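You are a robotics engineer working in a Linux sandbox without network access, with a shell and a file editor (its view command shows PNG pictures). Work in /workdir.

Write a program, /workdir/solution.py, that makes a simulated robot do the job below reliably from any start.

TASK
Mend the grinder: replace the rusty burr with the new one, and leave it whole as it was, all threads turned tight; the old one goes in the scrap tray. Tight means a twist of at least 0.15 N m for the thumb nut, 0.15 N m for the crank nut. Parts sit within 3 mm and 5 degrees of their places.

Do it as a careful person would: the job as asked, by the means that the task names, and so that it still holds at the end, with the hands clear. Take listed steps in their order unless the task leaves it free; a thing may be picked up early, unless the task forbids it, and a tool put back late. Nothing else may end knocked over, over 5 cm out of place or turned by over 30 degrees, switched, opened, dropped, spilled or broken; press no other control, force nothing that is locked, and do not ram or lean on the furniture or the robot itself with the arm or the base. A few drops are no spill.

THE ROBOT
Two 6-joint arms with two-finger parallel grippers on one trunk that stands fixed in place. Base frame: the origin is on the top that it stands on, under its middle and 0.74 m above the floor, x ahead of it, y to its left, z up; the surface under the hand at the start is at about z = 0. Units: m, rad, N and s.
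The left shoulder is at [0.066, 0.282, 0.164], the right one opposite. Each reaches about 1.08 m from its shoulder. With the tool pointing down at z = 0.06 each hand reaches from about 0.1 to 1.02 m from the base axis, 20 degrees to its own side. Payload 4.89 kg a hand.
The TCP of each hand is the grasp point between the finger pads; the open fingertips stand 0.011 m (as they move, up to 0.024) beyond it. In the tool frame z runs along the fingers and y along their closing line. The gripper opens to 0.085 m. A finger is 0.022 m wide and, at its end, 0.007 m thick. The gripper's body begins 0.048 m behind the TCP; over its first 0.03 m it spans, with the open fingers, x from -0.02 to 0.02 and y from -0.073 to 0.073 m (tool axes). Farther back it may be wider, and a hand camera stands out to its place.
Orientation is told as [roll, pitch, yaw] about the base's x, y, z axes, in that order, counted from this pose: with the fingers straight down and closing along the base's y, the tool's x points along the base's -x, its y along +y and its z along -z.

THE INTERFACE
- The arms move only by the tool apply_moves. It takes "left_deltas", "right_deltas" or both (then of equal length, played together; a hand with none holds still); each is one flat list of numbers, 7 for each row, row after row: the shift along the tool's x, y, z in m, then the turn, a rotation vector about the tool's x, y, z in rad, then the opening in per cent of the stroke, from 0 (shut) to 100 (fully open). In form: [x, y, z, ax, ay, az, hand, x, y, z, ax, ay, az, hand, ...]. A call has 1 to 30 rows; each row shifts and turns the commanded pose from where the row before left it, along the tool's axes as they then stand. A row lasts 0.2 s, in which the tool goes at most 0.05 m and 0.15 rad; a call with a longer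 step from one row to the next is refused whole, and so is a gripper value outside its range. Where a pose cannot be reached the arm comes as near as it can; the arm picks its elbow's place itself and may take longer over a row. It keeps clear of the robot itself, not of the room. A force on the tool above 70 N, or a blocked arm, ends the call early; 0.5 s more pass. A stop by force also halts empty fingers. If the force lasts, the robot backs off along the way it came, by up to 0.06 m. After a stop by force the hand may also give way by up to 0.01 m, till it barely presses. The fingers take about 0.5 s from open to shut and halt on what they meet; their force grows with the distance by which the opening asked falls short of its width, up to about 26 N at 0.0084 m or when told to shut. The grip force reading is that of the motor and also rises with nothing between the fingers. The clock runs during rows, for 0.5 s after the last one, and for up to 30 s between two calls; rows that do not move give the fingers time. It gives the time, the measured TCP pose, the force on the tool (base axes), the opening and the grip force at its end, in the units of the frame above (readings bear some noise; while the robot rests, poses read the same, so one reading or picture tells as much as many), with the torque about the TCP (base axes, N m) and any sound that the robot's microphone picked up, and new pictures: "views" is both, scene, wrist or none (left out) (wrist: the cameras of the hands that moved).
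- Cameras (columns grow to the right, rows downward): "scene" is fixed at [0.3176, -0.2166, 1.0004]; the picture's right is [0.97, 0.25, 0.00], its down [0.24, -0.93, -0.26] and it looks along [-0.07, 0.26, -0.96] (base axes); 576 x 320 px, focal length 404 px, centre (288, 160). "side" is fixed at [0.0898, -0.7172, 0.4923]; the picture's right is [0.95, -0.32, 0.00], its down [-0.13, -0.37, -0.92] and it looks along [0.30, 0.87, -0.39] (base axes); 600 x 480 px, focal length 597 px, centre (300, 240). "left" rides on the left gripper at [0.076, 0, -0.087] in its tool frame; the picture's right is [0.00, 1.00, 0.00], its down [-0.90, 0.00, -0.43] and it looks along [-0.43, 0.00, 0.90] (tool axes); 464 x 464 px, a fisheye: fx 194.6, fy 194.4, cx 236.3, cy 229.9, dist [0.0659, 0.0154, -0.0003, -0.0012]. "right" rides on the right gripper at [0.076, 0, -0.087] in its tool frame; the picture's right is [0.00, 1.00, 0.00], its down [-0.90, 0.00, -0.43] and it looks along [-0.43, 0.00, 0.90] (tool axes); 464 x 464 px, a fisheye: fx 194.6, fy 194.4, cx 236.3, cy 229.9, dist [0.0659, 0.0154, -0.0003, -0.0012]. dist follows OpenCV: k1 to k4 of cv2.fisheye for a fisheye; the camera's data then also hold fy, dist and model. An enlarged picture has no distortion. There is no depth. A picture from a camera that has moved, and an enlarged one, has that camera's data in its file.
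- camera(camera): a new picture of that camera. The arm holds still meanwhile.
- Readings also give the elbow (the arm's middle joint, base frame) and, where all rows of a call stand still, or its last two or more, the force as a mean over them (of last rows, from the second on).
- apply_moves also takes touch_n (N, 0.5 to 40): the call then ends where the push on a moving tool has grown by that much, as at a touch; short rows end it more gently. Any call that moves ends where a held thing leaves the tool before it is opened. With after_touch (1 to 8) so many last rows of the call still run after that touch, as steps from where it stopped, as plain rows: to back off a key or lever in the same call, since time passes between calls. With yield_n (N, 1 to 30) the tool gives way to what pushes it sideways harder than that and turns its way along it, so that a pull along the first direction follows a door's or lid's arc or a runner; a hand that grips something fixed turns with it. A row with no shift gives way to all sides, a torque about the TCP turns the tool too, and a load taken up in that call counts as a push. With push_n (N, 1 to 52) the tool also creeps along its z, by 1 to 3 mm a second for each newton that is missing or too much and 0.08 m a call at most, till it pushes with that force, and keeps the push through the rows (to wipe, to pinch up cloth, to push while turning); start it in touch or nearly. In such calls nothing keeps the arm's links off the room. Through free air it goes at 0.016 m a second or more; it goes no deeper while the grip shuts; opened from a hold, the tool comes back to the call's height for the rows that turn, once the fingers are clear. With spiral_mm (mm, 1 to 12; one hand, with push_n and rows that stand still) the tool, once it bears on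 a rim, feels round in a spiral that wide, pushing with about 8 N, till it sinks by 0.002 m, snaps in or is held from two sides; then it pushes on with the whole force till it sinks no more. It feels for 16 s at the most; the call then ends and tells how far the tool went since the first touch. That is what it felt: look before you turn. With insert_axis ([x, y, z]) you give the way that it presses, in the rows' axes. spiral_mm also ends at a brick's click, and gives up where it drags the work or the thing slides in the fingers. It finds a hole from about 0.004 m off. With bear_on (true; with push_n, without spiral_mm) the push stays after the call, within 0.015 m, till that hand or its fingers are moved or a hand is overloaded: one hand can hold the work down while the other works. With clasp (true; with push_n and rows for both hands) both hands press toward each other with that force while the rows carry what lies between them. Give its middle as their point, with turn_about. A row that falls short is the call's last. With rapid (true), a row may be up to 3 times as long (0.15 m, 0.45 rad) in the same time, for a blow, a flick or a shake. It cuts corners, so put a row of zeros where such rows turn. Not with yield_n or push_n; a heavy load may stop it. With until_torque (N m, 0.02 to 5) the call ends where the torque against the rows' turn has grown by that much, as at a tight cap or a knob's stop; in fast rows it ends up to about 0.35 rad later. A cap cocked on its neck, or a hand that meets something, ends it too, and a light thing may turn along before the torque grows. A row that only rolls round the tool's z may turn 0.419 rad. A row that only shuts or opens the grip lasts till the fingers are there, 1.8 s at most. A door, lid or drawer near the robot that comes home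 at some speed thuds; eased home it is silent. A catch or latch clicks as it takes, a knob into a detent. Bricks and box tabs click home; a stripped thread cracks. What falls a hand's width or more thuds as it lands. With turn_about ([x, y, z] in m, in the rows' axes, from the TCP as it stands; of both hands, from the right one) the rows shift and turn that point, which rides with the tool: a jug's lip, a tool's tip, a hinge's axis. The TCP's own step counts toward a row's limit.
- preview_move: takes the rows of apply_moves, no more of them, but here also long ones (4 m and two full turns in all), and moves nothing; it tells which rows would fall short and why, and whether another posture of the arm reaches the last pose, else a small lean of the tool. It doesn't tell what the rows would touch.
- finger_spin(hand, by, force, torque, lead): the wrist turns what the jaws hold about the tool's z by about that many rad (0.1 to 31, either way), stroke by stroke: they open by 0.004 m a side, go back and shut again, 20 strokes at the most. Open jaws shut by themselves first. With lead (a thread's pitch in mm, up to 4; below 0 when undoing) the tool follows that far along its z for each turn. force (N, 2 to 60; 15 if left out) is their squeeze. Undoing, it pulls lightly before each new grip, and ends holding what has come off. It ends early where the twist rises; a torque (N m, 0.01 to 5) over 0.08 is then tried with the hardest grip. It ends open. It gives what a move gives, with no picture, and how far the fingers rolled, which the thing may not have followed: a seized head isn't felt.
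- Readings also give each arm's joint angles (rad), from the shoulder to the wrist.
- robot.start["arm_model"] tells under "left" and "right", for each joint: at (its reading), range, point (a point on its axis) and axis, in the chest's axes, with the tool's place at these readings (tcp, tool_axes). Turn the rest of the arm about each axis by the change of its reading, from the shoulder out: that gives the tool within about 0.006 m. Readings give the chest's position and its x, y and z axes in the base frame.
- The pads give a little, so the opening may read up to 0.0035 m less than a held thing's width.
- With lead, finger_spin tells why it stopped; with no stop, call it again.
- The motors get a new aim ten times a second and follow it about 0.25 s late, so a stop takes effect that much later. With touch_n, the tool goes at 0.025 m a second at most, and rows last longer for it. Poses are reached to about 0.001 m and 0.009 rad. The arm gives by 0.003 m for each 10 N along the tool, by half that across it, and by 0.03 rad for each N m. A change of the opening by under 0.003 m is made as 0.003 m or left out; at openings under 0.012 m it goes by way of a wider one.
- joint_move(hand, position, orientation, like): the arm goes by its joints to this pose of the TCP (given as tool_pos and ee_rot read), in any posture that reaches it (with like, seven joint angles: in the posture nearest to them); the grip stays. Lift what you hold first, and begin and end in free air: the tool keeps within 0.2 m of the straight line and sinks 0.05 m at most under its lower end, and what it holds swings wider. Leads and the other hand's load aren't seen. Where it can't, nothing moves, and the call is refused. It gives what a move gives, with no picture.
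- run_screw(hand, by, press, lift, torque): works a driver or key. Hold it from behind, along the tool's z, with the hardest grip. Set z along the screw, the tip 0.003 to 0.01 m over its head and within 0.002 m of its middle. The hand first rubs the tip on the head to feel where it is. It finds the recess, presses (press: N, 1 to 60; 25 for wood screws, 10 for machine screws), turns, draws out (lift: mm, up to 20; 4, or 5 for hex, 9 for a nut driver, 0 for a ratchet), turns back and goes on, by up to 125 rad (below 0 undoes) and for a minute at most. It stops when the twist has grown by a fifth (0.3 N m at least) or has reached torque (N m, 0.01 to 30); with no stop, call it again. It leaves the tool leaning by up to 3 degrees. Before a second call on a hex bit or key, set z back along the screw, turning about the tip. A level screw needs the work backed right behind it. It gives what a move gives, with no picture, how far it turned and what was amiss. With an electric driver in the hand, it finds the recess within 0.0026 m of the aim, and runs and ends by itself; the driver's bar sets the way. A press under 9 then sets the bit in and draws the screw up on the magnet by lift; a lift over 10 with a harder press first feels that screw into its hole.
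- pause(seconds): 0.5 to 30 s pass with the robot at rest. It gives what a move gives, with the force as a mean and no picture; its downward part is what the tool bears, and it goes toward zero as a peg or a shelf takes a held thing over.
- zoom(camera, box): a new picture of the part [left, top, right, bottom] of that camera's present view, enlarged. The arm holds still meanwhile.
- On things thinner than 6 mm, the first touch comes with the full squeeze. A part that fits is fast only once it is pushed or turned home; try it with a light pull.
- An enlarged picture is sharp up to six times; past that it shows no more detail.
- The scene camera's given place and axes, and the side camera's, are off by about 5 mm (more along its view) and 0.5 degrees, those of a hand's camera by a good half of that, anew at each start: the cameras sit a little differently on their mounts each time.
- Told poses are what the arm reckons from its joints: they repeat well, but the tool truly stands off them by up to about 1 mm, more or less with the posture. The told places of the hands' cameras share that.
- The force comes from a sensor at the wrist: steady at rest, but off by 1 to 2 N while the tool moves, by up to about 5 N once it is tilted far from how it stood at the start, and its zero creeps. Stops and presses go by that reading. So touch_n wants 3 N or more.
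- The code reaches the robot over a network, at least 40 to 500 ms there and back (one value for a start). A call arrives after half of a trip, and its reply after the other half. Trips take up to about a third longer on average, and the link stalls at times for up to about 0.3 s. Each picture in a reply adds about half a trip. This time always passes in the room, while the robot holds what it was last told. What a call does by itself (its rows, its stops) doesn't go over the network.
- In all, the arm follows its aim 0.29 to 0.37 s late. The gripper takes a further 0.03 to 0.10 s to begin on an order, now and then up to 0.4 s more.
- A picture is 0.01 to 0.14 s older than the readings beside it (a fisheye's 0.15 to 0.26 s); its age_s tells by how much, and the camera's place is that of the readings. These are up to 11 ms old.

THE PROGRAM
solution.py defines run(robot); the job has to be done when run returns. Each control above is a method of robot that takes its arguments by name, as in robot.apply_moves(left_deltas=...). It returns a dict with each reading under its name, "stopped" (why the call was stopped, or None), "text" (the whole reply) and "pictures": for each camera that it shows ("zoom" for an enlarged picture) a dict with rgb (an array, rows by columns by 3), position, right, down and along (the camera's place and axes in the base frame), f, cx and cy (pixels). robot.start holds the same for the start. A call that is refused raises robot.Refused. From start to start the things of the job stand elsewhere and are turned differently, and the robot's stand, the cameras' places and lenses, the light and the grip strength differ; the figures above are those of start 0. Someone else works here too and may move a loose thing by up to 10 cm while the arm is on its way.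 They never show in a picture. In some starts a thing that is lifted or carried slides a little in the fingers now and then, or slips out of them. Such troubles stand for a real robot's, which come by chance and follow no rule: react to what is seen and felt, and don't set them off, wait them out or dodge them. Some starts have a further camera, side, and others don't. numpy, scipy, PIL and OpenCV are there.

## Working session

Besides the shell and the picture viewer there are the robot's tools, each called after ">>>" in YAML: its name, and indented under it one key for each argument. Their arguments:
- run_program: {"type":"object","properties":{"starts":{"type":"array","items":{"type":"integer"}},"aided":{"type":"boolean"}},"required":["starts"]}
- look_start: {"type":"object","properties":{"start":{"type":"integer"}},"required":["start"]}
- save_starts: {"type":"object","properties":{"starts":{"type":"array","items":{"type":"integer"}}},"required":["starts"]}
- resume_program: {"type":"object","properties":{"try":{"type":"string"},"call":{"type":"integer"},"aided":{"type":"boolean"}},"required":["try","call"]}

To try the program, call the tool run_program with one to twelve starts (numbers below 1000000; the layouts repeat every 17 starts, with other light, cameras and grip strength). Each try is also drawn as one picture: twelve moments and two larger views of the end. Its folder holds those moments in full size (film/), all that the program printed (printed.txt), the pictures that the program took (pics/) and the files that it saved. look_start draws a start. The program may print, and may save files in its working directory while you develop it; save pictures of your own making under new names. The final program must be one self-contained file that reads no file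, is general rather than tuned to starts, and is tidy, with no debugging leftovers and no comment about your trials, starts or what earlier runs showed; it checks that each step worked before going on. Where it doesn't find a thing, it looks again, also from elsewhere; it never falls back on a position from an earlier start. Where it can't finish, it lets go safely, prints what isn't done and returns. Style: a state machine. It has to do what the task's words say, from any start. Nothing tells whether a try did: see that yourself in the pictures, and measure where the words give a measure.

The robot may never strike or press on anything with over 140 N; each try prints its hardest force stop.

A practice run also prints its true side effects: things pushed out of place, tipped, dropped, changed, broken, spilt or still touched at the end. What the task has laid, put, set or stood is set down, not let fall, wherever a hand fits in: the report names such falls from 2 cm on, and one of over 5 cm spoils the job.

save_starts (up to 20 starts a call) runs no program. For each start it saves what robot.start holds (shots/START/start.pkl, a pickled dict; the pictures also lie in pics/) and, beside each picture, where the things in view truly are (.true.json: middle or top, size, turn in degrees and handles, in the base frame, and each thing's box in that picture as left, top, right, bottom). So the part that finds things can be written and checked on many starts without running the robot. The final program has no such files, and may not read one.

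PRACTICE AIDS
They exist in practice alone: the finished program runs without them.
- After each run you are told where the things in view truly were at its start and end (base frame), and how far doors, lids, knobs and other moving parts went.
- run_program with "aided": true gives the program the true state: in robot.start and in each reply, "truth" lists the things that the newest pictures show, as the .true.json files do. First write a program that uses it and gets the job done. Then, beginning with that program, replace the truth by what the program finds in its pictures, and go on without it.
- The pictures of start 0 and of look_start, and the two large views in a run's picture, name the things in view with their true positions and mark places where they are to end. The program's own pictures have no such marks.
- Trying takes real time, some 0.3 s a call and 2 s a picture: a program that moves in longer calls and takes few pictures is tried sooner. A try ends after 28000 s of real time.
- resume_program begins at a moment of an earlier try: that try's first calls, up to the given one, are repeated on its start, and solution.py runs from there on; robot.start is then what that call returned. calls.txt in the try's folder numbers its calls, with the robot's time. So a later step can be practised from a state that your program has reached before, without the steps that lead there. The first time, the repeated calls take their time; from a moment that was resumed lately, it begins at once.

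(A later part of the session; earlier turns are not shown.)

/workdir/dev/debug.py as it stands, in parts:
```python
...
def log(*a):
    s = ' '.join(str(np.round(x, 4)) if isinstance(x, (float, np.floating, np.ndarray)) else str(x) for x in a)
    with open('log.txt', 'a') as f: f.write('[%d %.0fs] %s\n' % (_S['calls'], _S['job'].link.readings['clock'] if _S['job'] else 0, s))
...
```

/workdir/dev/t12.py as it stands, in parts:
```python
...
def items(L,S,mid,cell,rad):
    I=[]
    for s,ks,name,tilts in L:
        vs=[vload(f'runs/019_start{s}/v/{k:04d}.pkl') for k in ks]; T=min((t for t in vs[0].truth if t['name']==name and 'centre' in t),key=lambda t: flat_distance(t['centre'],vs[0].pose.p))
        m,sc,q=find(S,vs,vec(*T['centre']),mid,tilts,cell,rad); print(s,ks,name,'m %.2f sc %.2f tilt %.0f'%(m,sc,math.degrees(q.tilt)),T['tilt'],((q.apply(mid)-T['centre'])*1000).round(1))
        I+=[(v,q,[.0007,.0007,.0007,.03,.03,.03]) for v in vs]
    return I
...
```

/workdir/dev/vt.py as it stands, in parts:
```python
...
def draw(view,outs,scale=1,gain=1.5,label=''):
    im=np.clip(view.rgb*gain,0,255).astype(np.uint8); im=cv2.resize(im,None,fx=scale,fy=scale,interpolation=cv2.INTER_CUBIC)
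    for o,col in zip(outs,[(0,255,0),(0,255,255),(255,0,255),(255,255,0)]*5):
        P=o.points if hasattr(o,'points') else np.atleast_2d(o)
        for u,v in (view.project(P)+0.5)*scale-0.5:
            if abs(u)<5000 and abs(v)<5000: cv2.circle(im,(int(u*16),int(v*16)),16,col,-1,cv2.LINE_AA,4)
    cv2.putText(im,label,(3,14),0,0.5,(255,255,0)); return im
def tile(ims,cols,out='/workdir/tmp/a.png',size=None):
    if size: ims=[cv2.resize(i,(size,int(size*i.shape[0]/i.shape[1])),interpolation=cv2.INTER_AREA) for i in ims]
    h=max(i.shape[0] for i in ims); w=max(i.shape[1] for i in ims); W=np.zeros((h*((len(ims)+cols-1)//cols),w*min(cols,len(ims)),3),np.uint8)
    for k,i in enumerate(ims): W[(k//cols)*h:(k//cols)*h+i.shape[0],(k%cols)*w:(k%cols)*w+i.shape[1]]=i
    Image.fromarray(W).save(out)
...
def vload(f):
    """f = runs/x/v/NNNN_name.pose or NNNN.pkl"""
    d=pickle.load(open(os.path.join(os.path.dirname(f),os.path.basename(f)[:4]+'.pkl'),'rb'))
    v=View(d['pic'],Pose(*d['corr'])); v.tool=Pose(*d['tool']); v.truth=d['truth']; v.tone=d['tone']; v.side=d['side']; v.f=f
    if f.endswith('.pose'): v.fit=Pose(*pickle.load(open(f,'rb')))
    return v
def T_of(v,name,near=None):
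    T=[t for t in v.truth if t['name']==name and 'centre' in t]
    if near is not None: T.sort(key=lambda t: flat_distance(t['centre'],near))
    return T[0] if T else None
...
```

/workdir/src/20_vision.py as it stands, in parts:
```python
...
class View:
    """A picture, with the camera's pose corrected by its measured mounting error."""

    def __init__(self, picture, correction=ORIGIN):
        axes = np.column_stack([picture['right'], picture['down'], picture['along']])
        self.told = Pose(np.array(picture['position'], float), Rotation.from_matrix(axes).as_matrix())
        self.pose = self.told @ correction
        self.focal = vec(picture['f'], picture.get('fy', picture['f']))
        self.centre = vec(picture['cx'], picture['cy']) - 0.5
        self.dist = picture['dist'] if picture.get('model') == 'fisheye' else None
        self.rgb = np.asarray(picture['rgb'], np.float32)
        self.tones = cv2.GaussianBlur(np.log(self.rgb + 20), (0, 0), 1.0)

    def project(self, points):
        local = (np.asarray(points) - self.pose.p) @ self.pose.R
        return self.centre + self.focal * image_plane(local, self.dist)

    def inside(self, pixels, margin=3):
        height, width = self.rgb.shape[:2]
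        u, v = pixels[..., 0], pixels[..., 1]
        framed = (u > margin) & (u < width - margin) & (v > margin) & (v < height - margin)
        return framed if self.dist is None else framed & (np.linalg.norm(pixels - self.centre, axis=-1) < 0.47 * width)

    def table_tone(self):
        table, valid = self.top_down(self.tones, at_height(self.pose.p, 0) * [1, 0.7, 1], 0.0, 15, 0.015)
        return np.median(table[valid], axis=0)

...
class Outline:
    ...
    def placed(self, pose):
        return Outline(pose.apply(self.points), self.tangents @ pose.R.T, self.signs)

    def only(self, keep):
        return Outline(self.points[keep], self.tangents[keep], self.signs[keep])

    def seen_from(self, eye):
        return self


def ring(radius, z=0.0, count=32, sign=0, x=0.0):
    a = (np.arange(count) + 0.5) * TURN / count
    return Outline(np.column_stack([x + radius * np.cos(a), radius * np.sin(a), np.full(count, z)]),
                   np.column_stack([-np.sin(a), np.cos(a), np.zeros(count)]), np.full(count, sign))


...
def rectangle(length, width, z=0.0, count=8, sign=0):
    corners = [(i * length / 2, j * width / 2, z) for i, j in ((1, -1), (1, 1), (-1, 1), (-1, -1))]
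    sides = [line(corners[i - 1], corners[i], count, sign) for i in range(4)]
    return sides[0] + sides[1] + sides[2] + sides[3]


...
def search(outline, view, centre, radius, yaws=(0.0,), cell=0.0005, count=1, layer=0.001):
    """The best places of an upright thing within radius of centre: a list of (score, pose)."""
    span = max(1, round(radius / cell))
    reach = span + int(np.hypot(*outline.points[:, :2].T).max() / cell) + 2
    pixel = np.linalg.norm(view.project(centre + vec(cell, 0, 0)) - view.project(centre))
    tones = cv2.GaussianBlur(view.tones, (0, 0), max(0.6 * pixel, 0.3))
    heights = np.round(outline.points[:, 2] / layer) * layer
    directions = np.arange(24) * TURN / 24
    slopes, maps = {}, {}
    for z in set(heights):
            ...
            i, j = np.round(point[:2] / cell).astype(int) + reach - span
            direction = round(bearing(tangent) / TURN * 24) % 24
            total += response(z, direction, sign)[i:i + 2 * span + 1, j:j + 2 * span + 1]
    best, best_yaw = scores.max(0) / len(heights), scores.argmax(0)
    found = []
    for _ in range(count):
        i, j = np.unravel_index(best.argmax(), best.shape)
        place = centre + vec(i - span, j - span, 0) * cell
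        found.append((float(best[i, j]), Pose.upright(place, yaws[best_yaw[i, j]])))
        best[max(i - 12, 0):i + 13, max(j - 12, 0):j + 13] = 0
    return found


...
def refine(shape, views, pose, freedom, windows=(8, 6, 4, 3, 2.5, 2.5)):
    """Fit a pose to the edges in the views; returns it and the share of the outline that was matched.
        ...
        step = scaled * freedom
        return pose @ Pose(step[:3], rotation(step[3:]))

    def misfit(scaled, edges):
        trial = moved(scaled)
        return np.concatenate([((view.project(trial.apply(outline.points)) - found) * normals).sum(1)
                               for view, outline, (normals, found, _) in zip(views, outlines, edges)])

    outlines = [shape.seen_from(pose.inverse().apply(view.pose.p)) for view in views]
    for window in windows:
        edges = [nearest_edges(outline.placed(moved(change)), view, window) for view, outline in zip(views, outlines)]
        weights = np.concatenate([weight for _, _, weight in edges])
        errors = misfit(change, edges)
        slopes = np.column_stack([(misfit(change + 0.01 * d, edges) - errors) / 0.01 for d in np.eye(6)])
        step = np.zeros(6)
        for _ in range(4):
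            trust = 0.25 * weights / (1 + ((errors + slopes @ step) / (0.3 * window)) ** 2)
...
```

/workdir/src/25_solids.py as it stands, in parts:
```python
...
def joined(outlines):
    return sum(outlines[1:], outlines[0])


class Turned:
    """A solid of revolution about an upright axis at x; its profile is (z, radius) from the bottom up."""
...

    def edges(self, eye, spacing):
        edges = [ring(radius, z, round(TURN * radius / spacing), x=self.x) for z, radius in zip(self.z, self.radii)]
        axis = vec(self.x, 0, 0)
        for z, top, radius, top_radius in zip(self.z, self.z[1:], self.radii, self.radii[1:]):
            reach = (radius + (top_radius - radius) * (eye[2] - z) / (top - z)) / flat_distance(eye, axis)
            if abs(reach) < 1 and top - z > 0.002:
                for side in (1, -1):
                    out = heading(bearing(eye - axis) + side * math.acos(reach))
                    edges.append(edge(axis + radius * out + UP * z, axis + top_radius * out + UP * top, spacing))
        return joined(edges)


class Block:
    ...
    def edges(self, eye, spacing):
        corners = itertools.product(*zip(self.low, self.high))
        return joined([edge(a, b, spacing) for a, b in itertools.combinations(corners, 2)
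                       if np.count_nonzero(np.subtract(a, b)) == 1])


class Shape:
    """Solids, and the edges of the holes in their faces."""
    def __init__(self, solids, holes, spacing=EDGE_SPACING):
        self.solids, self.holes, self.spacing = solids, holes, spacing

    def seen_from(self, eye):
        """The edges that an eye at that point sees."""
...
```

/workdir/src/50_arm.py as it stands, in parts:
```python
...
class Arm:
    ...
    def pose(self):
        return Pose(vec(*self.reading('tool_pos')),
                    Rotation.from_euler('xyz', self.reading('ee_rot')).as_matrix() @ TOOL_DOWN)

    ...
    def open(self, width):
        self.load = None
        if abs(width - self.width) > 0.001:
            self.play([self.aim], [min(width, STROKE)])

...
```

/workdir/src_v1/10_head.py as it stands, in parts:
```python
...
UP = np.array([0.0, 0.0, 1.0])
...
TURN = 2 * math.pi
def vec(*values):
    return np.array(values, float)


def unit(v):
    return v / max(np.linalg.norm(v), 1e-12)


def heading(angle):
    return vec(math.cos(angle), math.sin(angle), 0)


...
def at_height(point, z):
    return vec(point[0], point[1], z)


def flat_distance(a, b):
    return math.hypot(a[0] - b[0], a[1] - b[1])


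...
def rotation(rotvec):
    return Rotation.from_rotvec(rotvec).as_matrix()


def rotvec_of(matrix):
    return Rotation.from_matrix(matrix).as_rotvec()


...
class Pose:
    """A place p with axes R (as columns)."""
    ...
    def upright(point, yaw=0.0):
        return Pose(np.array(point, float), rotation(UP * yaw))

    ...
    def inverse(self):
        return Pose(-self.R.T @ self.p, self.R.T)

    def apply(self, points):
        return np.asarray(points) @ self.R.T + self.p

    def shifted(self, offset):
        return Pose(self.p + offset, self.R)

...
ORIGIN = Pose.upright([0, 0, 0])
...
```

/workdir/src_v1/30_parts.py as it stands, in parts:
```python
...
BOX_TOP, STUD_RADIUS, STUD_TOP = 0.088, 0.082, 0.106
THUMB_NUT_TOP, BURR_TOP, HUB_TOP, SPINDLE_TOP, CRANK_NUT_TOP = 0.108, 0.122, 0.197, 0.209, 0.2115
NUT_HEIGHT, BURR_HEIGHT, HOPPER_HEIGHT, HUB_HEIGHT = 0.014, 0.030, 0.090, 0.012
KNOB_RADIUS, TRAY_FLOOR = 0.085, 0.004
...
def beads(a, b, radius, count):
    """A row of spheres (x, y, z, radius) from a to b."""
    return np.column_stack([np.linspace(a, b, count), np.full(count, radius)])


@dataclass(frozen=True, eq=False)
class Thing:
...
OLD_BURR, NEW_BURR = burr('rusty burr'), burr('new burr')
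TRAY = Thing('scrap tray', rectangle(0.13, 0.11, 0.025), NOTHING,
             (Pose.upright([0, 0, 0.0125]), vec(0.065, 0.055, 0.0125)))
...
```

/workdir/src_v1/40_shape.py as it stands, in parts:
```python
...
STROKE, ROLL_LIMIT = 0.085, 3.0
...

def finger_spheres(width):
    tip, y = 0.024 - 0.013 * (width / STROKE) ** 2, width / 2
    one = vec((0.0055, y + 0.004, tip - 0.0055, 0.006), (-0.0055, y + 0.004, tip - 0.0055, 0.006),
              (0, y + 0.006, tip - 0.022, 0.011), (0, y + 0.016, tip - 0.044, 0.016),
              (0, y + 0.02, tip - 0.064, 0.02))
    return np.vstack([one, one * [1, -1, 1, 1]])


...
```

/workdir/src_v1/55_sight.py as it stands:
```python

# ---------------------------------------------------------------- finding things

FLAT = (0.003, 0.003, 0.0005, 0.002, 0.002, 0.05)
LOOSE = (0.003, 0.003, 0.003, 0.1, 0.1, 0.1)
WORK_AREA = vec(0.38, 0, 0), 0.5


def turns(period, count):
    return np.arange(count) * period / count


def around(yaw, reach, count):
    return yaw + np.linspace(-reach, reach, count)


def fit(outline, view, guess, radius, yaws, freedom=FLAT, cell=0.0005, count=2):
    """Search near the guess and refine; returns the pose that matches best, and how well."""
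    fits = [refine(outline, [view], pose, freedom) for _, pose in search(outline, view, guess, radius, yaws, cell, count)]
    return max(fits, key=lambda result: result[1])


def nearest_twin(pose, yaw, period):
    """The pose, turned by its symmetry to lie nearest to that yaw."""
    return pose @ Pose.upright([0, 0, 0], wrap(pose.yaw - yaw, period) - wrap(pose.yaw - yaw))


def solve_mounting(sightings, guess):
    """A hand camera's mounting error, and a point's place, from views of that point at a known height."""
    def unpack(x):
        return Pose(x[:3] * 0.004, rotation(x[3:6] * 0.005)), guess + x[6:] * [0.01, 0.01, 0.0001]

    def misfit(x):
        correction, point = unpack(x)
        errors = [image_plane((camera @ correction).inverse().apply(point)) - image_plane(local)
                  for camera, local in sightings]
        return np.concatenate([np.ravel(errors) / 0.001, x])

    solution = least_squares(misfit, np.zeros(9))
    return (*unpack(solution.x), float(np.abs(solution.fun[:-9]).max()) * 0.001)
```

View /workdir/tmp/a.png

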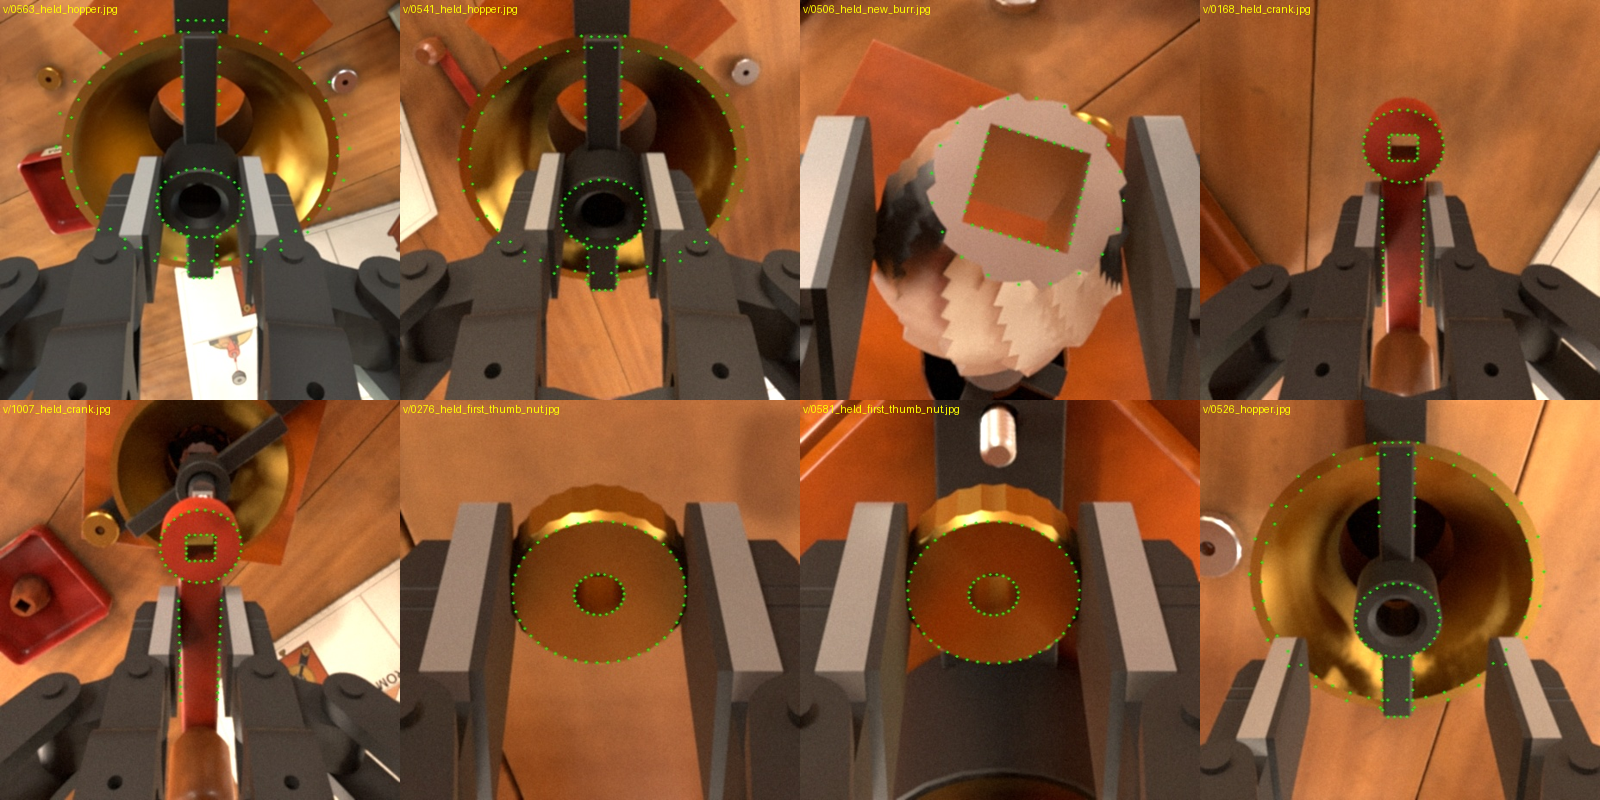

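```bash
cd /workdir && cp -r src src_v2
python3 - <<'E'
p='/workdir/src/30_parts.py'; s=open(p).read()
a=s.index("@dataclass(frozen=True, eq=False)"); b=s.index("TRAY = Thing(")
s=s[:a]+'''def tipped(*degrees):
    """Attitudes, each tipped by (about x, about y) from upright."""
    return [rotation(np.radians([x, y, 0])) for x, y in degrees]


@dataclass(frozen=True, eq=False)
class Thing:
    """What a thing looks like and the room it takes: spheres, and a block (middle, half sizes)."""
    name: str
    shape: object
    spheres: np.ndarray
    block: tuple = None


@dataclass(frozen=True, eq=False)
class Part(Thing):
    """A part of the grinder.

    width is what the fingers span at its usual grasp, period the turn after which it looks the same,
    handle (x, z, width) a round place to grip it by however it lies, and rests the ways it may lie.
    """
    width: float = 0.0
    period: float = 0.0
    handle: tuple = None
    rests: list = None

    @property
    def middle(self):
        return (self.shape.points.min(0) + self.shape.points.max(0)) / 2

    @property
    def size(self):
        return float(np.linalg.norm(self.shape.points - self.middle, axis=1).max())

    def lying(self, axes, point):
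        """The pose with those axes in which the part lies on a level top, its middle over that point."""
        below = ((self.shape.points - self.middle) @ axes[2]).min()
        return Pose(point - axes @ self.middle - UP * below, axes)


def both_faces(outline, height):
    return outline + outline.placed(Pose(-UP * height, rotation(vec(math.pi, 0, 0))))


def nut(name, width):
    radius = width / 2
    shape = Shape([Turned((-NUT_HEIGHT, 0.007), (-0.009, 0.007)),
                   Turned((-0.009, radius - 0.001), (-0.008, radius), (-0.001, radius), (0, radius - 0.001))],
                  both_faces(ring(0.0033, count=16), NUT_HEIGHT))
    return Part(name, shape, vec(0, 0, -NUT_HEIGHT / 2, radius + 0.001)[None], width=width,
                handle=(0, -0.0045, width), rests=tipped((0, 0), (90, 0), (180, 0)))


def burr(name):
    shape = Shape([Turned((-BURR_HEIGHT, 0.01775), (-0.021, 0.01775), (0, 0.0118))],
                  both_faces(rectangle(0.01264, 0.01264, count=8, sign=1), BURR_HEIGHT), 0.0025)
    return Part(name, shape, vec(0, 0, -0.019, 0.019)[None], width=0.036, period=TURN / 4,
                handle=(0, -0.022, 0.036), rests=tipped((0, 0), (106, 0), (180, 0)))


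NOTHING = np.zeros((0, 4))
DIAGONAL = Pose.upright([0, 0, 0], math.pi / 4)
LEAFLET_SLOPE = Pose(vec(0.082, 0, 0.125), rotation(vec(0, 0.468, 0)))
SCREW_TIP = ring(0.003, -0.0008, 24, -1) + ring(0.0021, 0, 16)

BOX = Thing('box', rectangle(0.148, 0.148, BOX_TOP, count=10).placed(DIAGONAL),
            vec((STUD_RADIUS, 0, 0.1, 0.007), (-STUD_RADIUS, 0, 0.1, 0.007)),
            (DIAGONAL.shifted(UP * BOX_TOP / 2), vec(0.078, 0.078, BOX_TOP / 2)))
SPINDLE = Thing('spindle', rectangle(0.008, 0.008, HUB_TOP - SPINDLE_TOP) + ring(0.0021, count=16),
                beads((0, 0, -0.003), (0, 0, -0.09), 0.006, 9))
HOPPER = Part('hopper',
              Shape([Block((-0.0939, -0.0116, 0), (0.0939, 0.0116, 0.006)),
                     Turned((0, 0.0267), (0.037, 0.0267), (0.07, 0.0458)),
                     Block((-0.0463, -0.0051, 0.07), (0.0463, 0.0051, 0.074)), Turned((0.07, 0.0118), (0.09, 0.0118))],
                    ring(0.0423, 0.07, 60) + ring(0.00625, 0.088, 12), 0.004),
              np.vstack([beads((-0.085, 0, 0.006), (0.085, 0, 0.006), 0.012, 9),
                         vec((0, 0, 0.025, 0.028), (0, 0, 0.08, 0.014)),
                         np.column_stack([ring(0.033, 0.058, count=10).points, np.full(10, 0.016)])]),
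              width=0.0233, period=TURN / 2, handle=(0, 0.025, 0.0534), rests=tipped((0, 0), (75, 0), (150, 0)))
CRANK = Part('crank',
             Shape([Turned((-HUB_HEIGHT, 0.012), (0, 0.012)), Block((0.005, -0.007, -0.0072), (0.0913, 0.007, -0.0021)),
                    Turned((-0.0021, 0.0071), (0.0014, 0.0106), (0.0295, 0.0106), (0.033, 0.0071), x=KNOB_RADIUS)],
                   both_faces(rectangle(0.0086, 0.0086, count=5, sign=1), HUB_HEIGHT), 0.003),
             np.vstack([vec(0, 0, -0.006, 0.013), beads((0.02, 0, -0.006), (0.07, 0, -0.006), 0.008, 5),
                        beads((KNOB_RADIUS, 0, 0.001), (KNOB_RADIUS, 0, 0.021), 0.012, 3)]),
             width=0.0139, period=TURN, handle=(KNOB_RADIUS, 0.019, 0.0212),
             rests=tipped((0, 3), (91, 0), (-91, 0), (0, 160)))
CRANK_NUT = nut('crank nut', 0.027)
THUMB_NUTS = nut('first thumb nut', 0.0248), nut('second thumb nut', 0.0248)
NUTS = (CRANK_NUT, *THUMB_NUTS)
BURRS = OLD_BURR, NEW_BURR = burr('rusty burr'), burr('new burr')
'''+s[b:]
open(p,'w').write(s)
p='/workdir/src/25_solids.py'; s=open(p).read()
s=s.replace("""        self.solids, self.holes, self.spacing = solids, holes, spacing
""","""        self.solids, self.holes, self.spacing = solids, holes, spacing
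        self.points = joined([solid.edges(heading(turn), spacing) for solid in solids for turn in range(3)]).points
""")
open(p,'w').write(s)
E
mv src/60_job.py dev/old_job.py
cat > dev/t13.py <<'E'
exec(open('/workdir/dev/vt.py').read())
import time
P={'crank':(CRANK,'grinder crank'),'hopper':(HOPPER,'grinder hopper'),'crank_nut':(CRANK_NUT,'crank nut'),'first_thumb_nut':(THUMB_NUTS[0],'thumb nut'),'second_thumb_nut':(THUMB_NUTS[0],'thumb nut'),'new_burr':(NEW_BURR,'burr'),'rusty_burr':(OLD_BURR,'rusty burr')}
MID={CRANK:vec(.042,0,.0098)}
def err(part,name,v,p):
    m=p.apply(MID.get(part,part.middle)); T=T_of(v,name,m)
    return np.r_[(m-T['centre'])*1000@v.tool.R, math.degrees(p.tilt)-T['tilt']] if T else None
for key,(part,name) in P.items():
    E=[]
    for f in sorted(glob.glob(f'runs/0[12]*/v/????_held_{key}.pose')):
        v=vload(f)
        if not v.truth: continue
        t=time.time()
        fits=[refine(part.shape,[v],v.fit.shifted(v.tool.R@vec(x,0,z)),(.002,.002,.003,.08,.08,.08),(12,9,6,4,3,2.5,2.5)) for x in (0,) for z in (-.004,0,.004)]
        q,m=max(fits,key=lambda r:r[1]); a,b=err(part,name,v,v.fit),err(part,name,v,q)
        if a is not None: E.append(np.r_[a,b,m,np.degrees(np.linalg.norm(rotvec_of(q.R@v.fit.R.T)))])
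    E=np.array(E); print(key,len(E),'t %.2f'%(time.time()-t)); print('  med',np.median(E,0).round(2)); print('  sd ',E.std(0).round(2),' min m %.2f'%E[:,8].min())
E
python3 dev/t13.py
```

```text
crank 22 t 0.03
  med [-0.05  0.23  0.91  0.34 -0.28  0.17  1.34  0.41  0.56  1.17]
  sd  [0.45 0.48 0.81 0.62 0.76 0.48 1.94 0.96 0.04 0.71]  min m 0.51
hopper 10 t 0.03
  med [ 0.5   0.13 -0.21  0.35  0.49 -0.09 -0.09  0.19  0.64  0.21]
  sd  [1.61 0.64 2.18 0.45 1.6  0.51 3.05 0.15 0.11 0.55]  min m 0.42
crank_nut 24 t 0.02
  med [ 0.12 -0.01 -0.39  0.29 -0.66 -0.01  0.6   0.44  0.69  0.44]
  sd  [0.5  0.35 0.78 0.42 0.56 0.34 0.81 0.49 0.03 0.22]  min m 0.63
first_thumb_nut 11 t 0.02
  med [ 0.4  -0.42 -1.12  0.38 -0.49 -0.48  0.43  0.46  0.68  0.65]
  sd  [0.53 0.42 0.65 0.32 0.45 0.42 0.64 0.38 0.05 0.27]  min m 0.63
second_thumb_nut 10 t 0.02
  med [ 1.14  0.15 -1.32  0.35  0.09  0.17  0.03  0.48  0.69  0.77]
  sd  [0.56 0.34 0.9  0.5  0.51 0.34 0.84 0.22 0.04 0.49]  min m 0.66
new_burr 4 t 0.02
  med [-1.46 -0.02  1.7  -1.01  0.   -0.15 -0.4  -0.09  0.51  1.27]
  sd  [0.17 0.19 1.05 0.97 0.13 0.26 1.09 0.44 0.05 0.37]  min m 0.49
rusty_burr 5 t 0.02
  med [-1.44 -0.26  2.15  2.62  0.44 -0.39 -0.08  0.21  0.72  2.27]
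  sd  [0.85 0.74 1.09 0.75 0.55 0.66 0.52 0.29 0.06 1.05]  min m 0.60
```

```bash
cd /workdir && python3 - <<'E'
p='/workdir/src/20_vision.py'; s=open(p).read()
s=s.replace('''    """A picture, with the camera's pose corrected by its measured mounting error."""

    def __init__(self, picture, correction=ORIGIN):''','''    """A picture, with the camera's pose corrected by its measured mounting error.

    screens are what stands in the camera's way, as blocks in the axes of the tool.
    """

    def __init__(self, picture, correction=ORIGIN, tool=ORIGIN, screens=()):
        self.tool, self.screens = tool, screens''')
s=s.replace('''    def table_tone(self):''','''    def outline(self, shape, pose):
        """The edges of a shape at that pose that the camera can see, in the shape's axes."""
        outline = shape.seen_from(pose.inverse().apply(self.pose.p))
        points, eye = (self.tool.inverse() @ pose).apply(outline.points), self.tool.inverse().apply(self.pose.p)
        hidden = np.zeros(len(points), bool)
        for screen in self.screens:
            hidden |= screen.between(points, eye)
        return outline if hidden.mean() > 0.7 else outline.only(~hidden)

    def table_tone(self):''')
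s=s.replace("outlines = [shape.seen_from(pose.inverse().apply(view.pose.p)) for view in views]","outlines = [view.outline(shape, pose) for view in views]")
s=s.rstrip('\n')+'\n'
open(p,'w').write(s)
p='/workdir/src/25_solids.py'; s=open(p).read()
s=s.replace('''    def edges(self, eye, spacing):
        corners =''','''    def between(self, points, eye):
        """Whether it cuts the line of sight from the eye to each point."""
        ends = (np.stack([self.low, self.high])[:, None] - eye) / (points - eye + 1e-12)
        return ends.min(0).max(1) < np.minimum(ends.max(0).min(1), 1.0)

    def edges(self, eye, spacing):
        corners =''')
open(p,'w').write(s)
p='/workdir/src/40_shape.py'; s=open(p).read()
s=s.replace('''def finger_spheres(width):
    tip, y = 0.024 - 0.013 * (width / STROKE) ** 2, width / 2
''','''def fingertip(width):
    """How far the fingers reach beyond the TCP."""
    return 0.024 - 0.013 * (width / STROKE) ** 2


def finger_blocks(width):
    tip, y = fingertip(width), width / 2
    one = [((-0.012, y, -0.02), (0.012, y + 0.008, tip + 0.001)), ((-0.015, y + 0.004, -0.05), (0.015, y + 0.02, tip - 0.02))]
    return [Block(low, high) for low, high in one] + [Block(np.multiply(high, [-1, -1, 0]) + UP * low[2],
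                                                            np.multiply(low, [-1, -1, 0]) + UP * high[2]) for low, high in one]


def finger_spheres(width):
    tip, y = fingertip(width), width / 2
''')
open(p,'w').write(s)
p='/workdir/dev/t13.py'; s=open(p).read()
s=s.replace("        t=time.time()","        t=time.time(); v.screens=finger_blocks(part.width)")
s=s.replace("for x in (0,) for z in (-.004,0,.004)]","for x in ((0,) if part is not HOPPER else (-.006,-.003,0,.003,.006)) for z in (-.004,0,.004)]")
s=s.replace("        if a is not None: E","        if part in (CRANK,HOPPER,NEW_BURR) and len(E)<4 or '020_start12' in f and part is HOPPER: ims.append(draw(v,[v.outline(part.shape,q).placed(q)],gain=1.4))\n        if a is not None: E")
s=s.replace("for key,","ims=[]\nfor key,")+"tile(ims[1:4]+ims[6:12]+ims[-1:],5,size=320)\n"
open(p,'w').write(s)
E
python3 dev/t13.py
```

```text
crank 22 t 0.03
  med [-0.05  0.23  0.91  0.34 -0.34  0.15  1.83  0.29  0.57  1.26]
  sd  [0.45 0.48 0.81 0.62 0.64 0.47 1.63 0.95 0.04 0.54]  min m 0.50
hopper 10 t 0.14
  med [ 0.5   0.13 -0.21  0.35  0.28 -0.07 -0.09  0.22  0.68  0.24]
  sd  [1.61 0.64 2.18 0.45 0.47 0.52 0.79 0.14 0.12 0.44]  min m 0.40
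crank_nut 24 t 0.02
  med [ 0.12 -0.01 -0.39  0.29 -0.65 -0.05  0.62  0.48  0.7   0.37]
  sd  [0.5  0.35 0.78 0.42 0.57 0.35 0.82 0.48 0.03 0.22]  min m 0.64
first_thumb_nut 11 t 0.02
  med [ 0.4  -0.42 -1.12  0.38 -0.45 -0.47  0.28  0.52  0.7   0.63]
  sd  [0.53 0.42 0.65 0.32 0.49 0.43 0.69 0.33 0.04 0.24]  min m 0.65
second_thumb_nut 10 t 0.02
  med [ 1.14  0.15 -1.32  0.35  0.16  0.16  0.    0.43  0.7   0.67]
  sd  [0.56 0.34 0.9  0.5  0.5  0.34 0.85 0.21 0.04 0.49]  min m 0.66
new_burr 4 t 0.02
  med [-1.46 -0.02  1.7  -1.01  0.13 -0.02 -0.48 -0.26  0.54  1.12]
  sd  [0.17 0.19 1.05 0.97 0.1  0.19 0.98 0.75 0.04 0.31]  min m 0.50
rusty_burr 5 t 0.02
  med [-1.44 -0.26  2.15  2.62  0.43 -0.39 -0.08  0.21  0.72  2.27]
  sd  [0.85 0.74 1.09 0.75 0.55 0.66 0.52 0.29 0.06 1.05]  min m 0.60
```

View /workdir/tmp/a.png

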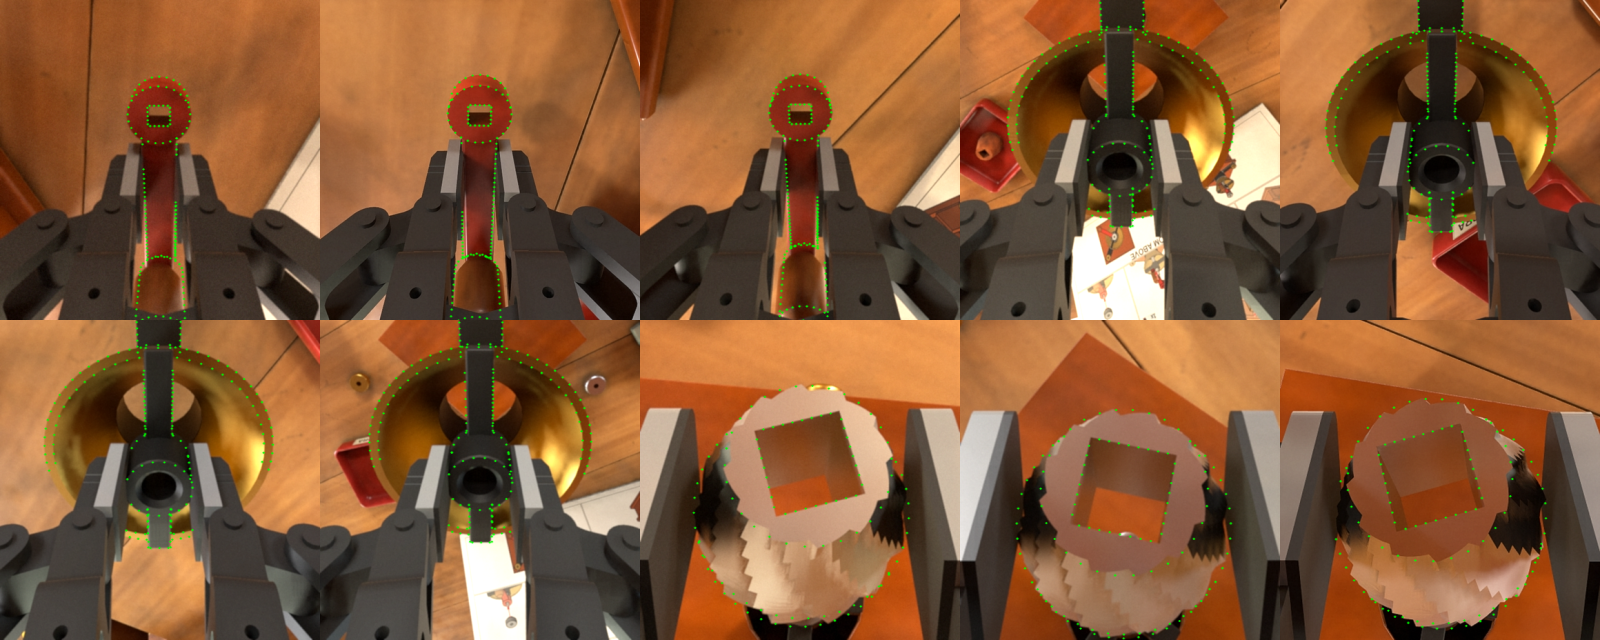

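```bash
cd /workdir && python3 - <<'E'
p='/workdir/src/55_sight.py'; s=open(p).read()
a=s.index("def solve_mounting")
s='''

# ---------------------------------------------------------------- finding things

FLAT = (0.003, 0.003, 0.0005, 0.002, 0.002, 0.05)
LOOSE = (0.003, 0.003, 0.003, 0.1, 0.1, 0.1)
WIDE_WINDOWS = (14, 11, 8, 6, 4, 3, 2.5, 2.5)


def turns(period, count):
    return np.arange(count) * period / count


def around(middle, reach, count):
    return middle + np.linspace(-reach, reach, count)


def best_of(fits):
    """Of (pose, match) pairs, the one that matches best."""
    return max(fits, key=lambda pair: pair[1])


def fit(shape, view, guess, radius, yaws=(0.0,), freedom=FLAT, cell=0.0005, count=2):
    """Search round a guessed pose, turned by each of the yaws, and refine: (pose, match)."""
    attitude = Pose(np.zeros(3), guess.R)
    places = search(view.outline(shape, guess).placed(attitude), view, guess.p, radius, yaws, cell, count, 4 * cell)
    return best_of(refine(shape, [view], place @ attitude, freedom) for place, _ in places)


def spot(part, view, attitudes, centre, radius, count):
    """Likely poses of a part that lies in one of these attitudes on the level of centre: (pose, score)."""
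    cell = max(0.0008, part.size / 45)
    found = []
    for axes in attitudes:
        lying = part.lying(axes, centre)
        middle = lying.apply(part.middle)
        about_middle = lying.shifted(-middle)
        outline = part.shape.seen_from(about_middle.inverse().apply(vec(0.001, 0, 0.25))).placed(about_middle)
        period = part.period if abs(axes[2, 2]) > 0.99 else TURN
        yaws = turns(period, max(1, round(period * part.size / cell / 4)))
        found += [(place @ about_middle, score)
                  for place, score in search(outline, view, middle, radius, yaws, cell, count, 5 * cell)]
    return sorted(found, key=lambda pair: -pair[1])


def resolve(part, views, guess):
    """The pose of a part that lies anyhow near the guess, from two close views: (pose, match)."""
    if part.period in (TURN, TURN / 2):
        tilts = [(x, y) for y in (-60, -30, 0, 30, 60) for x in range(0, 360 if part is CRANK else 181, 30)]
    else:
        tilts = [(x, 0) for x in range(15, 180, 15)]
    middle = guess.apply(part.middle)
    level = at_height(middle, guess.apply(part.shape.points)[:, 2].min())
    starts = [pose for pose, _ in spot(part, views[0], part.rests, level, 0.012, 1)]
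    starts += [pose for pose, _ in spot(part, views[0], tipped(*tilts), level, 0.012, 1)[:5]]
    freedom = (0.003, 0.003, 0.003, 0.15, 0.15, 0.15)
    fits = []
    for start in starts:
        pose, _ = refine(part.shape, views[:1], start, (0.003, 0.003, 0.003, 0.05, 0.05, 0.05))
        ray = unit(views[0].pose.p - pose.apply(part.middle))
        rises = [pose.shifted(ray * rise) for rise in np.arange(-0.024, 0.049, 0.004)]
        pose, _ = best_of(refine(part.shape, views[1:], risen, np.zeros(6), (4,)) for risen in rises)[0], None
        pose = max(rises, key=lambda risen: refine(part.shape, views[1:], risen, (0.001,) * 3 + (0.02,) * 3, (8, 4))[1])
        fits.append(refine(part.shape, views, pose, freedom, WIDE_WINDOWS))
    return refine(part.shape, views, best_of(fits)[0], freedom)


'''.replace("        pose, _ = best_of(refine(part.shape, views[1:], risen, np.zeros(6), (4,)) for risen in rises)[0], None\n","")+s[a:]
open(p,'w').write(s)
p='/workdir/src/20_vision.py'; s=open(p).read()
s=s.replace("a list of (score, pose)","a list of (pose, score)")
s=s.replace("found.append((float(best[i, j]), Pose.upright(place, yaws[best_yaw[i, j]])))","found.append((Pose.upright(place, yaws[best_yaw[i, j]]), float(best[i, j])))")
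open(p,'w').write(s)
E
cat > dev/t14.py <<'E'
exec(open('/workdir/dev/vt.py').read())
import time,re,ast
P={'crank':CRANK,'hopper':HOPPER,'crank nut':CRANK_NUT,'first thumb nut':THUMB_NUTS[0],'new burr':NEW_BURR,'rusty burr':OLD_BURR}
MID={CRANK:vec(.042,0,.0098)}
D=[]
for f in sorted(glob.glob('runs/019_start*/log.txt')):
    for l in open(f):
        m=re.search(r"DROP (.*?) \[.*?\] (\{.*\}) (\[.*\])",l)
        if m and m[1] in P: D.append((f[:-8],P[m[1]],ast.literal_eval(m[2]),ast.literal_eval(m[3])))
mode=sys.argv[1]; ims=[]
for d,part,T,ks in D[int(sys.argv[2])::2]:
    vs=[vload(f'{d}/v/{k:04d}.pkl') for k in ks]; c=vec(*T['centre']); t=time.time(); z0=T['foot_top_z'][0]
    tag='%s %-10s tilt %3d z0 %.3f'%(d[14:],part.name[:10],T['tilt'],z0)
    if mode=='spot':
        v=vs[1]; ray=v.pose.R[:,2]; centre=v.pose.p-ray*v.pose.p[2]/ray[2]
        if flat_distance(centre,c)>.2: print(tag,'outside'); continue
        F=spot(part,v,part.rests,at_height(centre,.088 if z0>.06 else 0),.2,4)
        hit=[i for i,(p,s) in enumerate(F) if flat_distance(p.apply(part.middle),c)<.012]
        miss=[s for p,s in F if flat_distance(p.apply(part.middle),c)>.03]
        print(tag,'rank',hit[:1],'score %.2f'%(F[hit[0]][1] if hit else 0),'false %.2f'%miss[0],'t %.1f'%(time.time()-t))
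    elif len(vs)==4:
        g=part.lying(part.rests[0],at_height(c+vec(.004,-.003,0),.088 if z0>.06 else 0)); q,m=resolve(part,vs[2:],g)
        print(tag,'m %.2f tilt %.0f'%(m,math.degrees(q.tilt)),((q.apply(MID.get(part,part.middle))-c)*1000).round(1),'t %.1f'%(time.time()-t))
E
export OMP_NUM_THREADS=1; (python3 dev/t14.py spot 0 > tmp/o0 & python3 dev/t14.py spot 1 > tmp/o1; wait); cat tmp/o0 tmp/o1 | sort -k2,3
```

```text
1 crank      tilt   3 z0 0.084 rank [0] score 0.68 false 0.58 t 8.5
12 crank      tilt   3 z0 -0.004 outside
14 crank      tilt  91 z0 -0.001 rank [2] score 0.51 false 0.53 t 8.4
16 crank      tilt  91 z0 -0.001 outside
4 crank      tilt  91 z0 -0.001 outside
5 crank      tilt  78 z0 -0.003 rank [3] score 0.52 false 0.59 t 7.5
1 crank nut  tilt  68 z0 0.116 outside
12 crank nut  tilt   0 z0 0.000 rank [0] score 0.59 false 0.50 t 2.9
14 crank nut  tilt 180 z0 0.000 rank [0] score 0.52 false 0.50 t 2.9
16 crank nut  tilt  63 z0 0.116 outside
4 crank nut  tilt   0 z0 0.000 rank [4] score 0.47 false 0.61 t 3.0
5 crank nut  tilt   0 z0 0.000 outside
12 first thum tilt 180 z0 0.000 outside
14 first thum tilt   0 z0 0.000 rank [0] score 0.64 false 0.56 t 2.8
16 first thum tilt  90 z0 -0.004 outside
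4 first thum tilt   0 z0 0.000 outside
5 first thum tilt  90 z0 0.000 outside
10 hopper     tilt  67 z0 -0.018 rank [0] score 0.70 false 0.50 t 2.2
12 hopper     tilt   0 z0 0.088 outside
16 hopper     tilt  75 z0 -0.030 outside
4 hopper     tilt   0 z0 0.088 outside
5 hopper     tilt  75 z0 -0.032 rank [0] score 0.71 false 0.47 t 1.9
10 new burr   tilt 106 z0 -0.010 outside
16 new burr   tilt 106 z0 -0.010 outside
10 rusty burr tilt 106 z0 -0.009 rank [0] score 0.56 false 0.43 t 6.6
16 rusty burr tilt   0 z0 0.004 outside
5 rusty burr tilt   0 z0 0.004 rank [0] score 0.71 false 0.47 t 6.5
```

```bash
cd /workdir && export OMP_NUM_THREADS=1; (python3 dev/t14.py res 0 > tmp/o0 & python3 dev/t14.py res 1 > tmp/o1; wait); cat tmp/o0 tmp/o1 | sort -k2,3
```

```text
1 crank      tilt   3 z0 0.084 m 0.85 tilt 4 [-0.4  0.5 -1.2] t 14.2
12 crank      tilt   3 z0 -0.004 m 0.81 tilt 4 [ 1.  -0.5 -0.8] t 14.1
14 crank      tilt  91 z0 -0.001 m 0.73 tilt 91 [ 1.9 -0.1 -0.5] t 14.3
16 crank      tilt  91 z0 -0.001 m 0.77 tilt 91 [0.9 0.3 1.8] t 14.0
4 crank      tilt  91 z0 -0.001 m 0.72 tilt 93 [ 0.6  0.8 -2.3] t 14.3
5 crank      tilt  78 z0 -0.003 m 0.46 tilt 85 [  4.   -6.2 -22.6] t 14.0
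1 crank nut  tilt  68 z0 0.116 m 0.34 tilt 74 [  2.3  -0.3 -54.1] t 1.2
12 crank nut  tilt   0 z0 0.000 m 0.66 tilt 1 [0.5 0.1 0.9] t 1.1
16 crank nut  tilt  63 z0 0.116 m 0.45 tilt 110 [ 3.1 -0.1 -3.8] t 1.1
4 crank nut  tilt   0 z0 0.000 m 0.73 tilt 2 [ 0.3 -0.5 -0. ] t 1.2
5 crank nut  tilt   0 z0 0.000 m 0.71 tilt 1 [ 0.4 -0.4  0.3] t 1.2
12 first thum tilt 180 z0 0.000 m 0.74 tilt 179 [ 0.1 -0.1  0.2] t 1.1
14 first thum tilt   0 z0 0.000 m 0.64 tilt 4 [ 0.2 -0.4 -0.6] t 1.1
16 first thum tilt  90 z0 -0.004 m 0.89 tilt 90 [ 0.1 -0.4  0. ] t 1.1
4 first thum tilt   0 z0 0.000 m 0.78 tilt 0 [-0.8  0.3 -0.1] t 1.0
5 first thum tilt  90 z0 0.000 m 0.87 tilt 90 [-0.2 -0.  -1. ] t 1.1
10 hopper     tilt  67 z0 -0.018 m 0.79 tilt 67 [-0.8  0.6 -1. ] t 8.7
12 hopper     tilt   0 z0 0.088 m 0.80 tilt 0 [ 0.6 -0.8  0.9] t 8.6
16 hopper     tilt  75 z0 -0.030 m 0.76 tilt 75 [ 0.2 -0.8  0.9] t 8.5
4 hopper     tilt   0 z0 0.088 m 0.81 tilt 0 [-0.  -0.1 -0.3] t 8.5
5 hopper     tilt  75 z0 -0.032 m 0.77 tilt 75 [-0.  -0.5 -0.7] t 8.6
10 new burr   tilt 106 z0 -0.010 m 0.61 tilt 105 [ 0.4  0.  -0.2] t 2.0
16 new burr   tilt 106 z0 -0.010 m 0.74 tilt 105 [-0.  -0.1  0.4] t 2.0
10 rusty burr tilt 106 z0 -0.009 m 0.61 tilt 106 [ 0.4 -0.1 -0.9] t 1.9
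16 rusty burr tilt   0 z0 0.004 m 0.87 tilt 0 [-0.2  0.4  1.7] t 2.0
5 rusty burr tilt   0 z0 0.004 m 0.82 tilt 0 [-0.3  1.  -0.1] t 2.1
```

```bash
cd /workdir && python3 - <<'E'
p='/workdir/dev/t14.py'; s=open(p).read()
a=s.index("        v=vs[1]; ray"); b=s.index("    elif len(vs)")
s=s[:a]+'''        v=vs[1]; centre=c+vec(.03,.02,0)
        if not v.inside(v.project(c),15): print(tag,'outside'); continue
        F=spot(part,v,part.rests,at_height(centre,.088 if z0>.06 else 0),.15,6)
        G=sorted([(*refine(part.shape,[v],p,(.002,.002,.002,.08,.08,.08),(5,4,3,2.5,2)),s) for p,s in F],key=lambda r:-r[1])
        others=[vec(*t['centre']) for t in v.truth if 'centre' in t and ('nut' in t['name'] or 'burr' in t['name']) and flat_distance(t['centre'],c)>.01]
        def rep(L):
            L=[(p,s) for p,s in L if flat_distance(p.apply(part.middle),c)<.012 or (flat_distance(p.apply(part.middle),c)>.03 and all(flat_distance(p.apply(part.middle),o)>.02 for o in others))]
            L.sort(key=lambda r:-r[1]); h=[i for i,(p,s) in enumerate(L) if flat_distance(p.apply(part.middle),c)<.012]; m=[s for p,s in L if flat_distance(p.apply(part.middle),c)>.03]
            return 'rank %s %.2f/%.2f'%(h[:1],L[h[0]][1] if h else 0,m[0])
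        print(tag,rep(F),'|',rep([(p,m) for p,m,s in G]),'|',rep([(p,(m+s)/2) for p,m,s in G]),'t %.1f'%(time.time()-t))
        if len(ims)<6: ims.append(draw(v,[v.outline(part.shape,p).placed(p) for p,m,s in G[:3]],gain=1.3,label=tag))
'''+s[b:]+"if ims: tile(ims,3,out='/workdir/tmp/a%s.png'%sys.argv[2])\n"
open(p,'w').write(s)
E
export OMP_NUM_THREADS=1; (python3 dev/t14.py spot 0 > tmp/o0 & python3 dev/t14.py spot 1 > tmp/o1; wait); cat tmp/o0 tmp/o1 | sort -k2,3
```

```text
1 crank      tilt   3 z0 0.084 rank [0] 0.69/0.57 | rank [0] 0.95/0.66 | rank [0] 0.82/0.60 t 4.9
12 crank      tilt   3 z0 -0.004 rank [0] 0.61/0.55 | rank [0] 0.86/0.79 | rank [0] 0.73/0.66 t 4.8
14 crank      tilt  91 z0 -0.001 rank [1] 0.50/0.51 | rank [0] 0.80/0.71 | rank [0] 0.65/0.61 t 4.8
16 crank      tilt  91 z0 -0.001 rank [] 0.00/0.58 | rank [] 0.00/0.77 | rank [] 0.00/0.66 t 4.9
4 crank      tilt  91 z0 -0.001 rank [9] 0.53/0.58 | rank [0] 0.82/0.71 | rank [0] 0.68/0.61 t 4.8
5 crank      tilt  78 z0 -0.003 rank [1] 0.51/0.54 | rank [3] 0.61/0.73 | rank [6] 0.54/0.64 t 4.8
1 crank nut  tilt  68 z0 0.116 rank [1] 0.55/0.63 | rank [0] 0.74/0.72 | rank [0] 0.64/0.63 t 1.9
12 crank nut  tilt   0 z0 0.000 rank [0] 0.60/0.57 | rank [0] 0.72/0.68 | rank [0] 0.66/0.59 t 1.7
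14 crank nut  tilt 180 z0 0.000 rank [0] 0.52/0.46 | rank [0] 0.85/0.50 | rank [0] 0.68/0.44 t 1.7
16 crank nut  tilt  63 z0 0.116 rank [] 0.00/0.52 | rank [1] 0.49/0.82 | rank [6] 0.42/0.66 t 1.6
4 crank nut  tilt   0 z0 0.000 rank [6] 0.47/0.52 | rank [1] 0.74/0.74 | rank [1] 0.61/0.63 t 1.6
5 crank nut  tilt   0 z0 0.000 rank [6] 0.54/0.60 | rank [0] 0.92/0.62 | rank [0] 0.73/0.61 t 1.6
12 first thum tilt 180 z0 0.000 rank [2] 0.52/0.65 | rank [0] 0.83/0.76 | rank [0] 0.68/0.59 t 1.6
14 first thum tilt   0 z0 0.000 rank [0] 0.63/0.51 | rank [0] 0.91/0.66 | rank [0] 0.77/0.57 t 1.7
16 first thum tilt  90 z0 -0.004 outside
4 first thum tilt   0 z0 0.000 rank [0] 0.56/0.51 | rank [0] 0.84/0.61 | rank [0] 0.70/0.55 t 1.6
5 first thum tilt  90 z0 0.000 rank [8] 0.42/0.59 | rank [7] 0.60/0.77 | rank [6] 0.51/0.67 t 1.6
10 hopper     tilt  67 z0 -0.018 rank [0] 0.70/0.50 | rank [0] 0.59/0.47 | rank [0] 0.64/0.48 t 1.5
12 hopper     tilt   0 z0 0.088 rank [0] 0.61/0.43 | rank [0] 0.77/0.42 | rank [0] 0.69/0.40 t 1.5
16 hopper     tilt  75 z0 -0.030 rank [0] 0.63/0.50 | rank [0] 0.91/0.55 | rank [0] 0.77/0.50 t 1.5
4 hopper     tilt   0 z0 0.088 rank [0] 0.59/0.42 | rank [0] 0.85/0.44 | rank [0] 0.72/0.43 t 1.5
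5 hopper     tilt  75 z0 -0.032 rank [0] 0.71/0.47 | rank [0] 0.90/0.56 | rank [0] 0.80/0.50 t 1.5
10 new burr   tilt 106 z0 -0.010 outside
16 new burr   tilt 106 z0 -0.010 outside
10 rusty burr tilt 106 z0 -0.009 rank [0] 0.56/0.45 | rank [0] 0.78/0.62 | rank [0] 0.67/0.52 t 3.7
16 rusty burr tilt   0 z0 0.004 rank [0] 0.82/0.44 | rank [0] 1.00/0.58 | rank [0] 0.91/0.50 t 3.6
5 rusty burr tilt   0 z0 0.004 rank [0] 0.70/0.43 | rank [0] 0.95/0.66 | rank [0] 0.82/0.55 t 3.6
```

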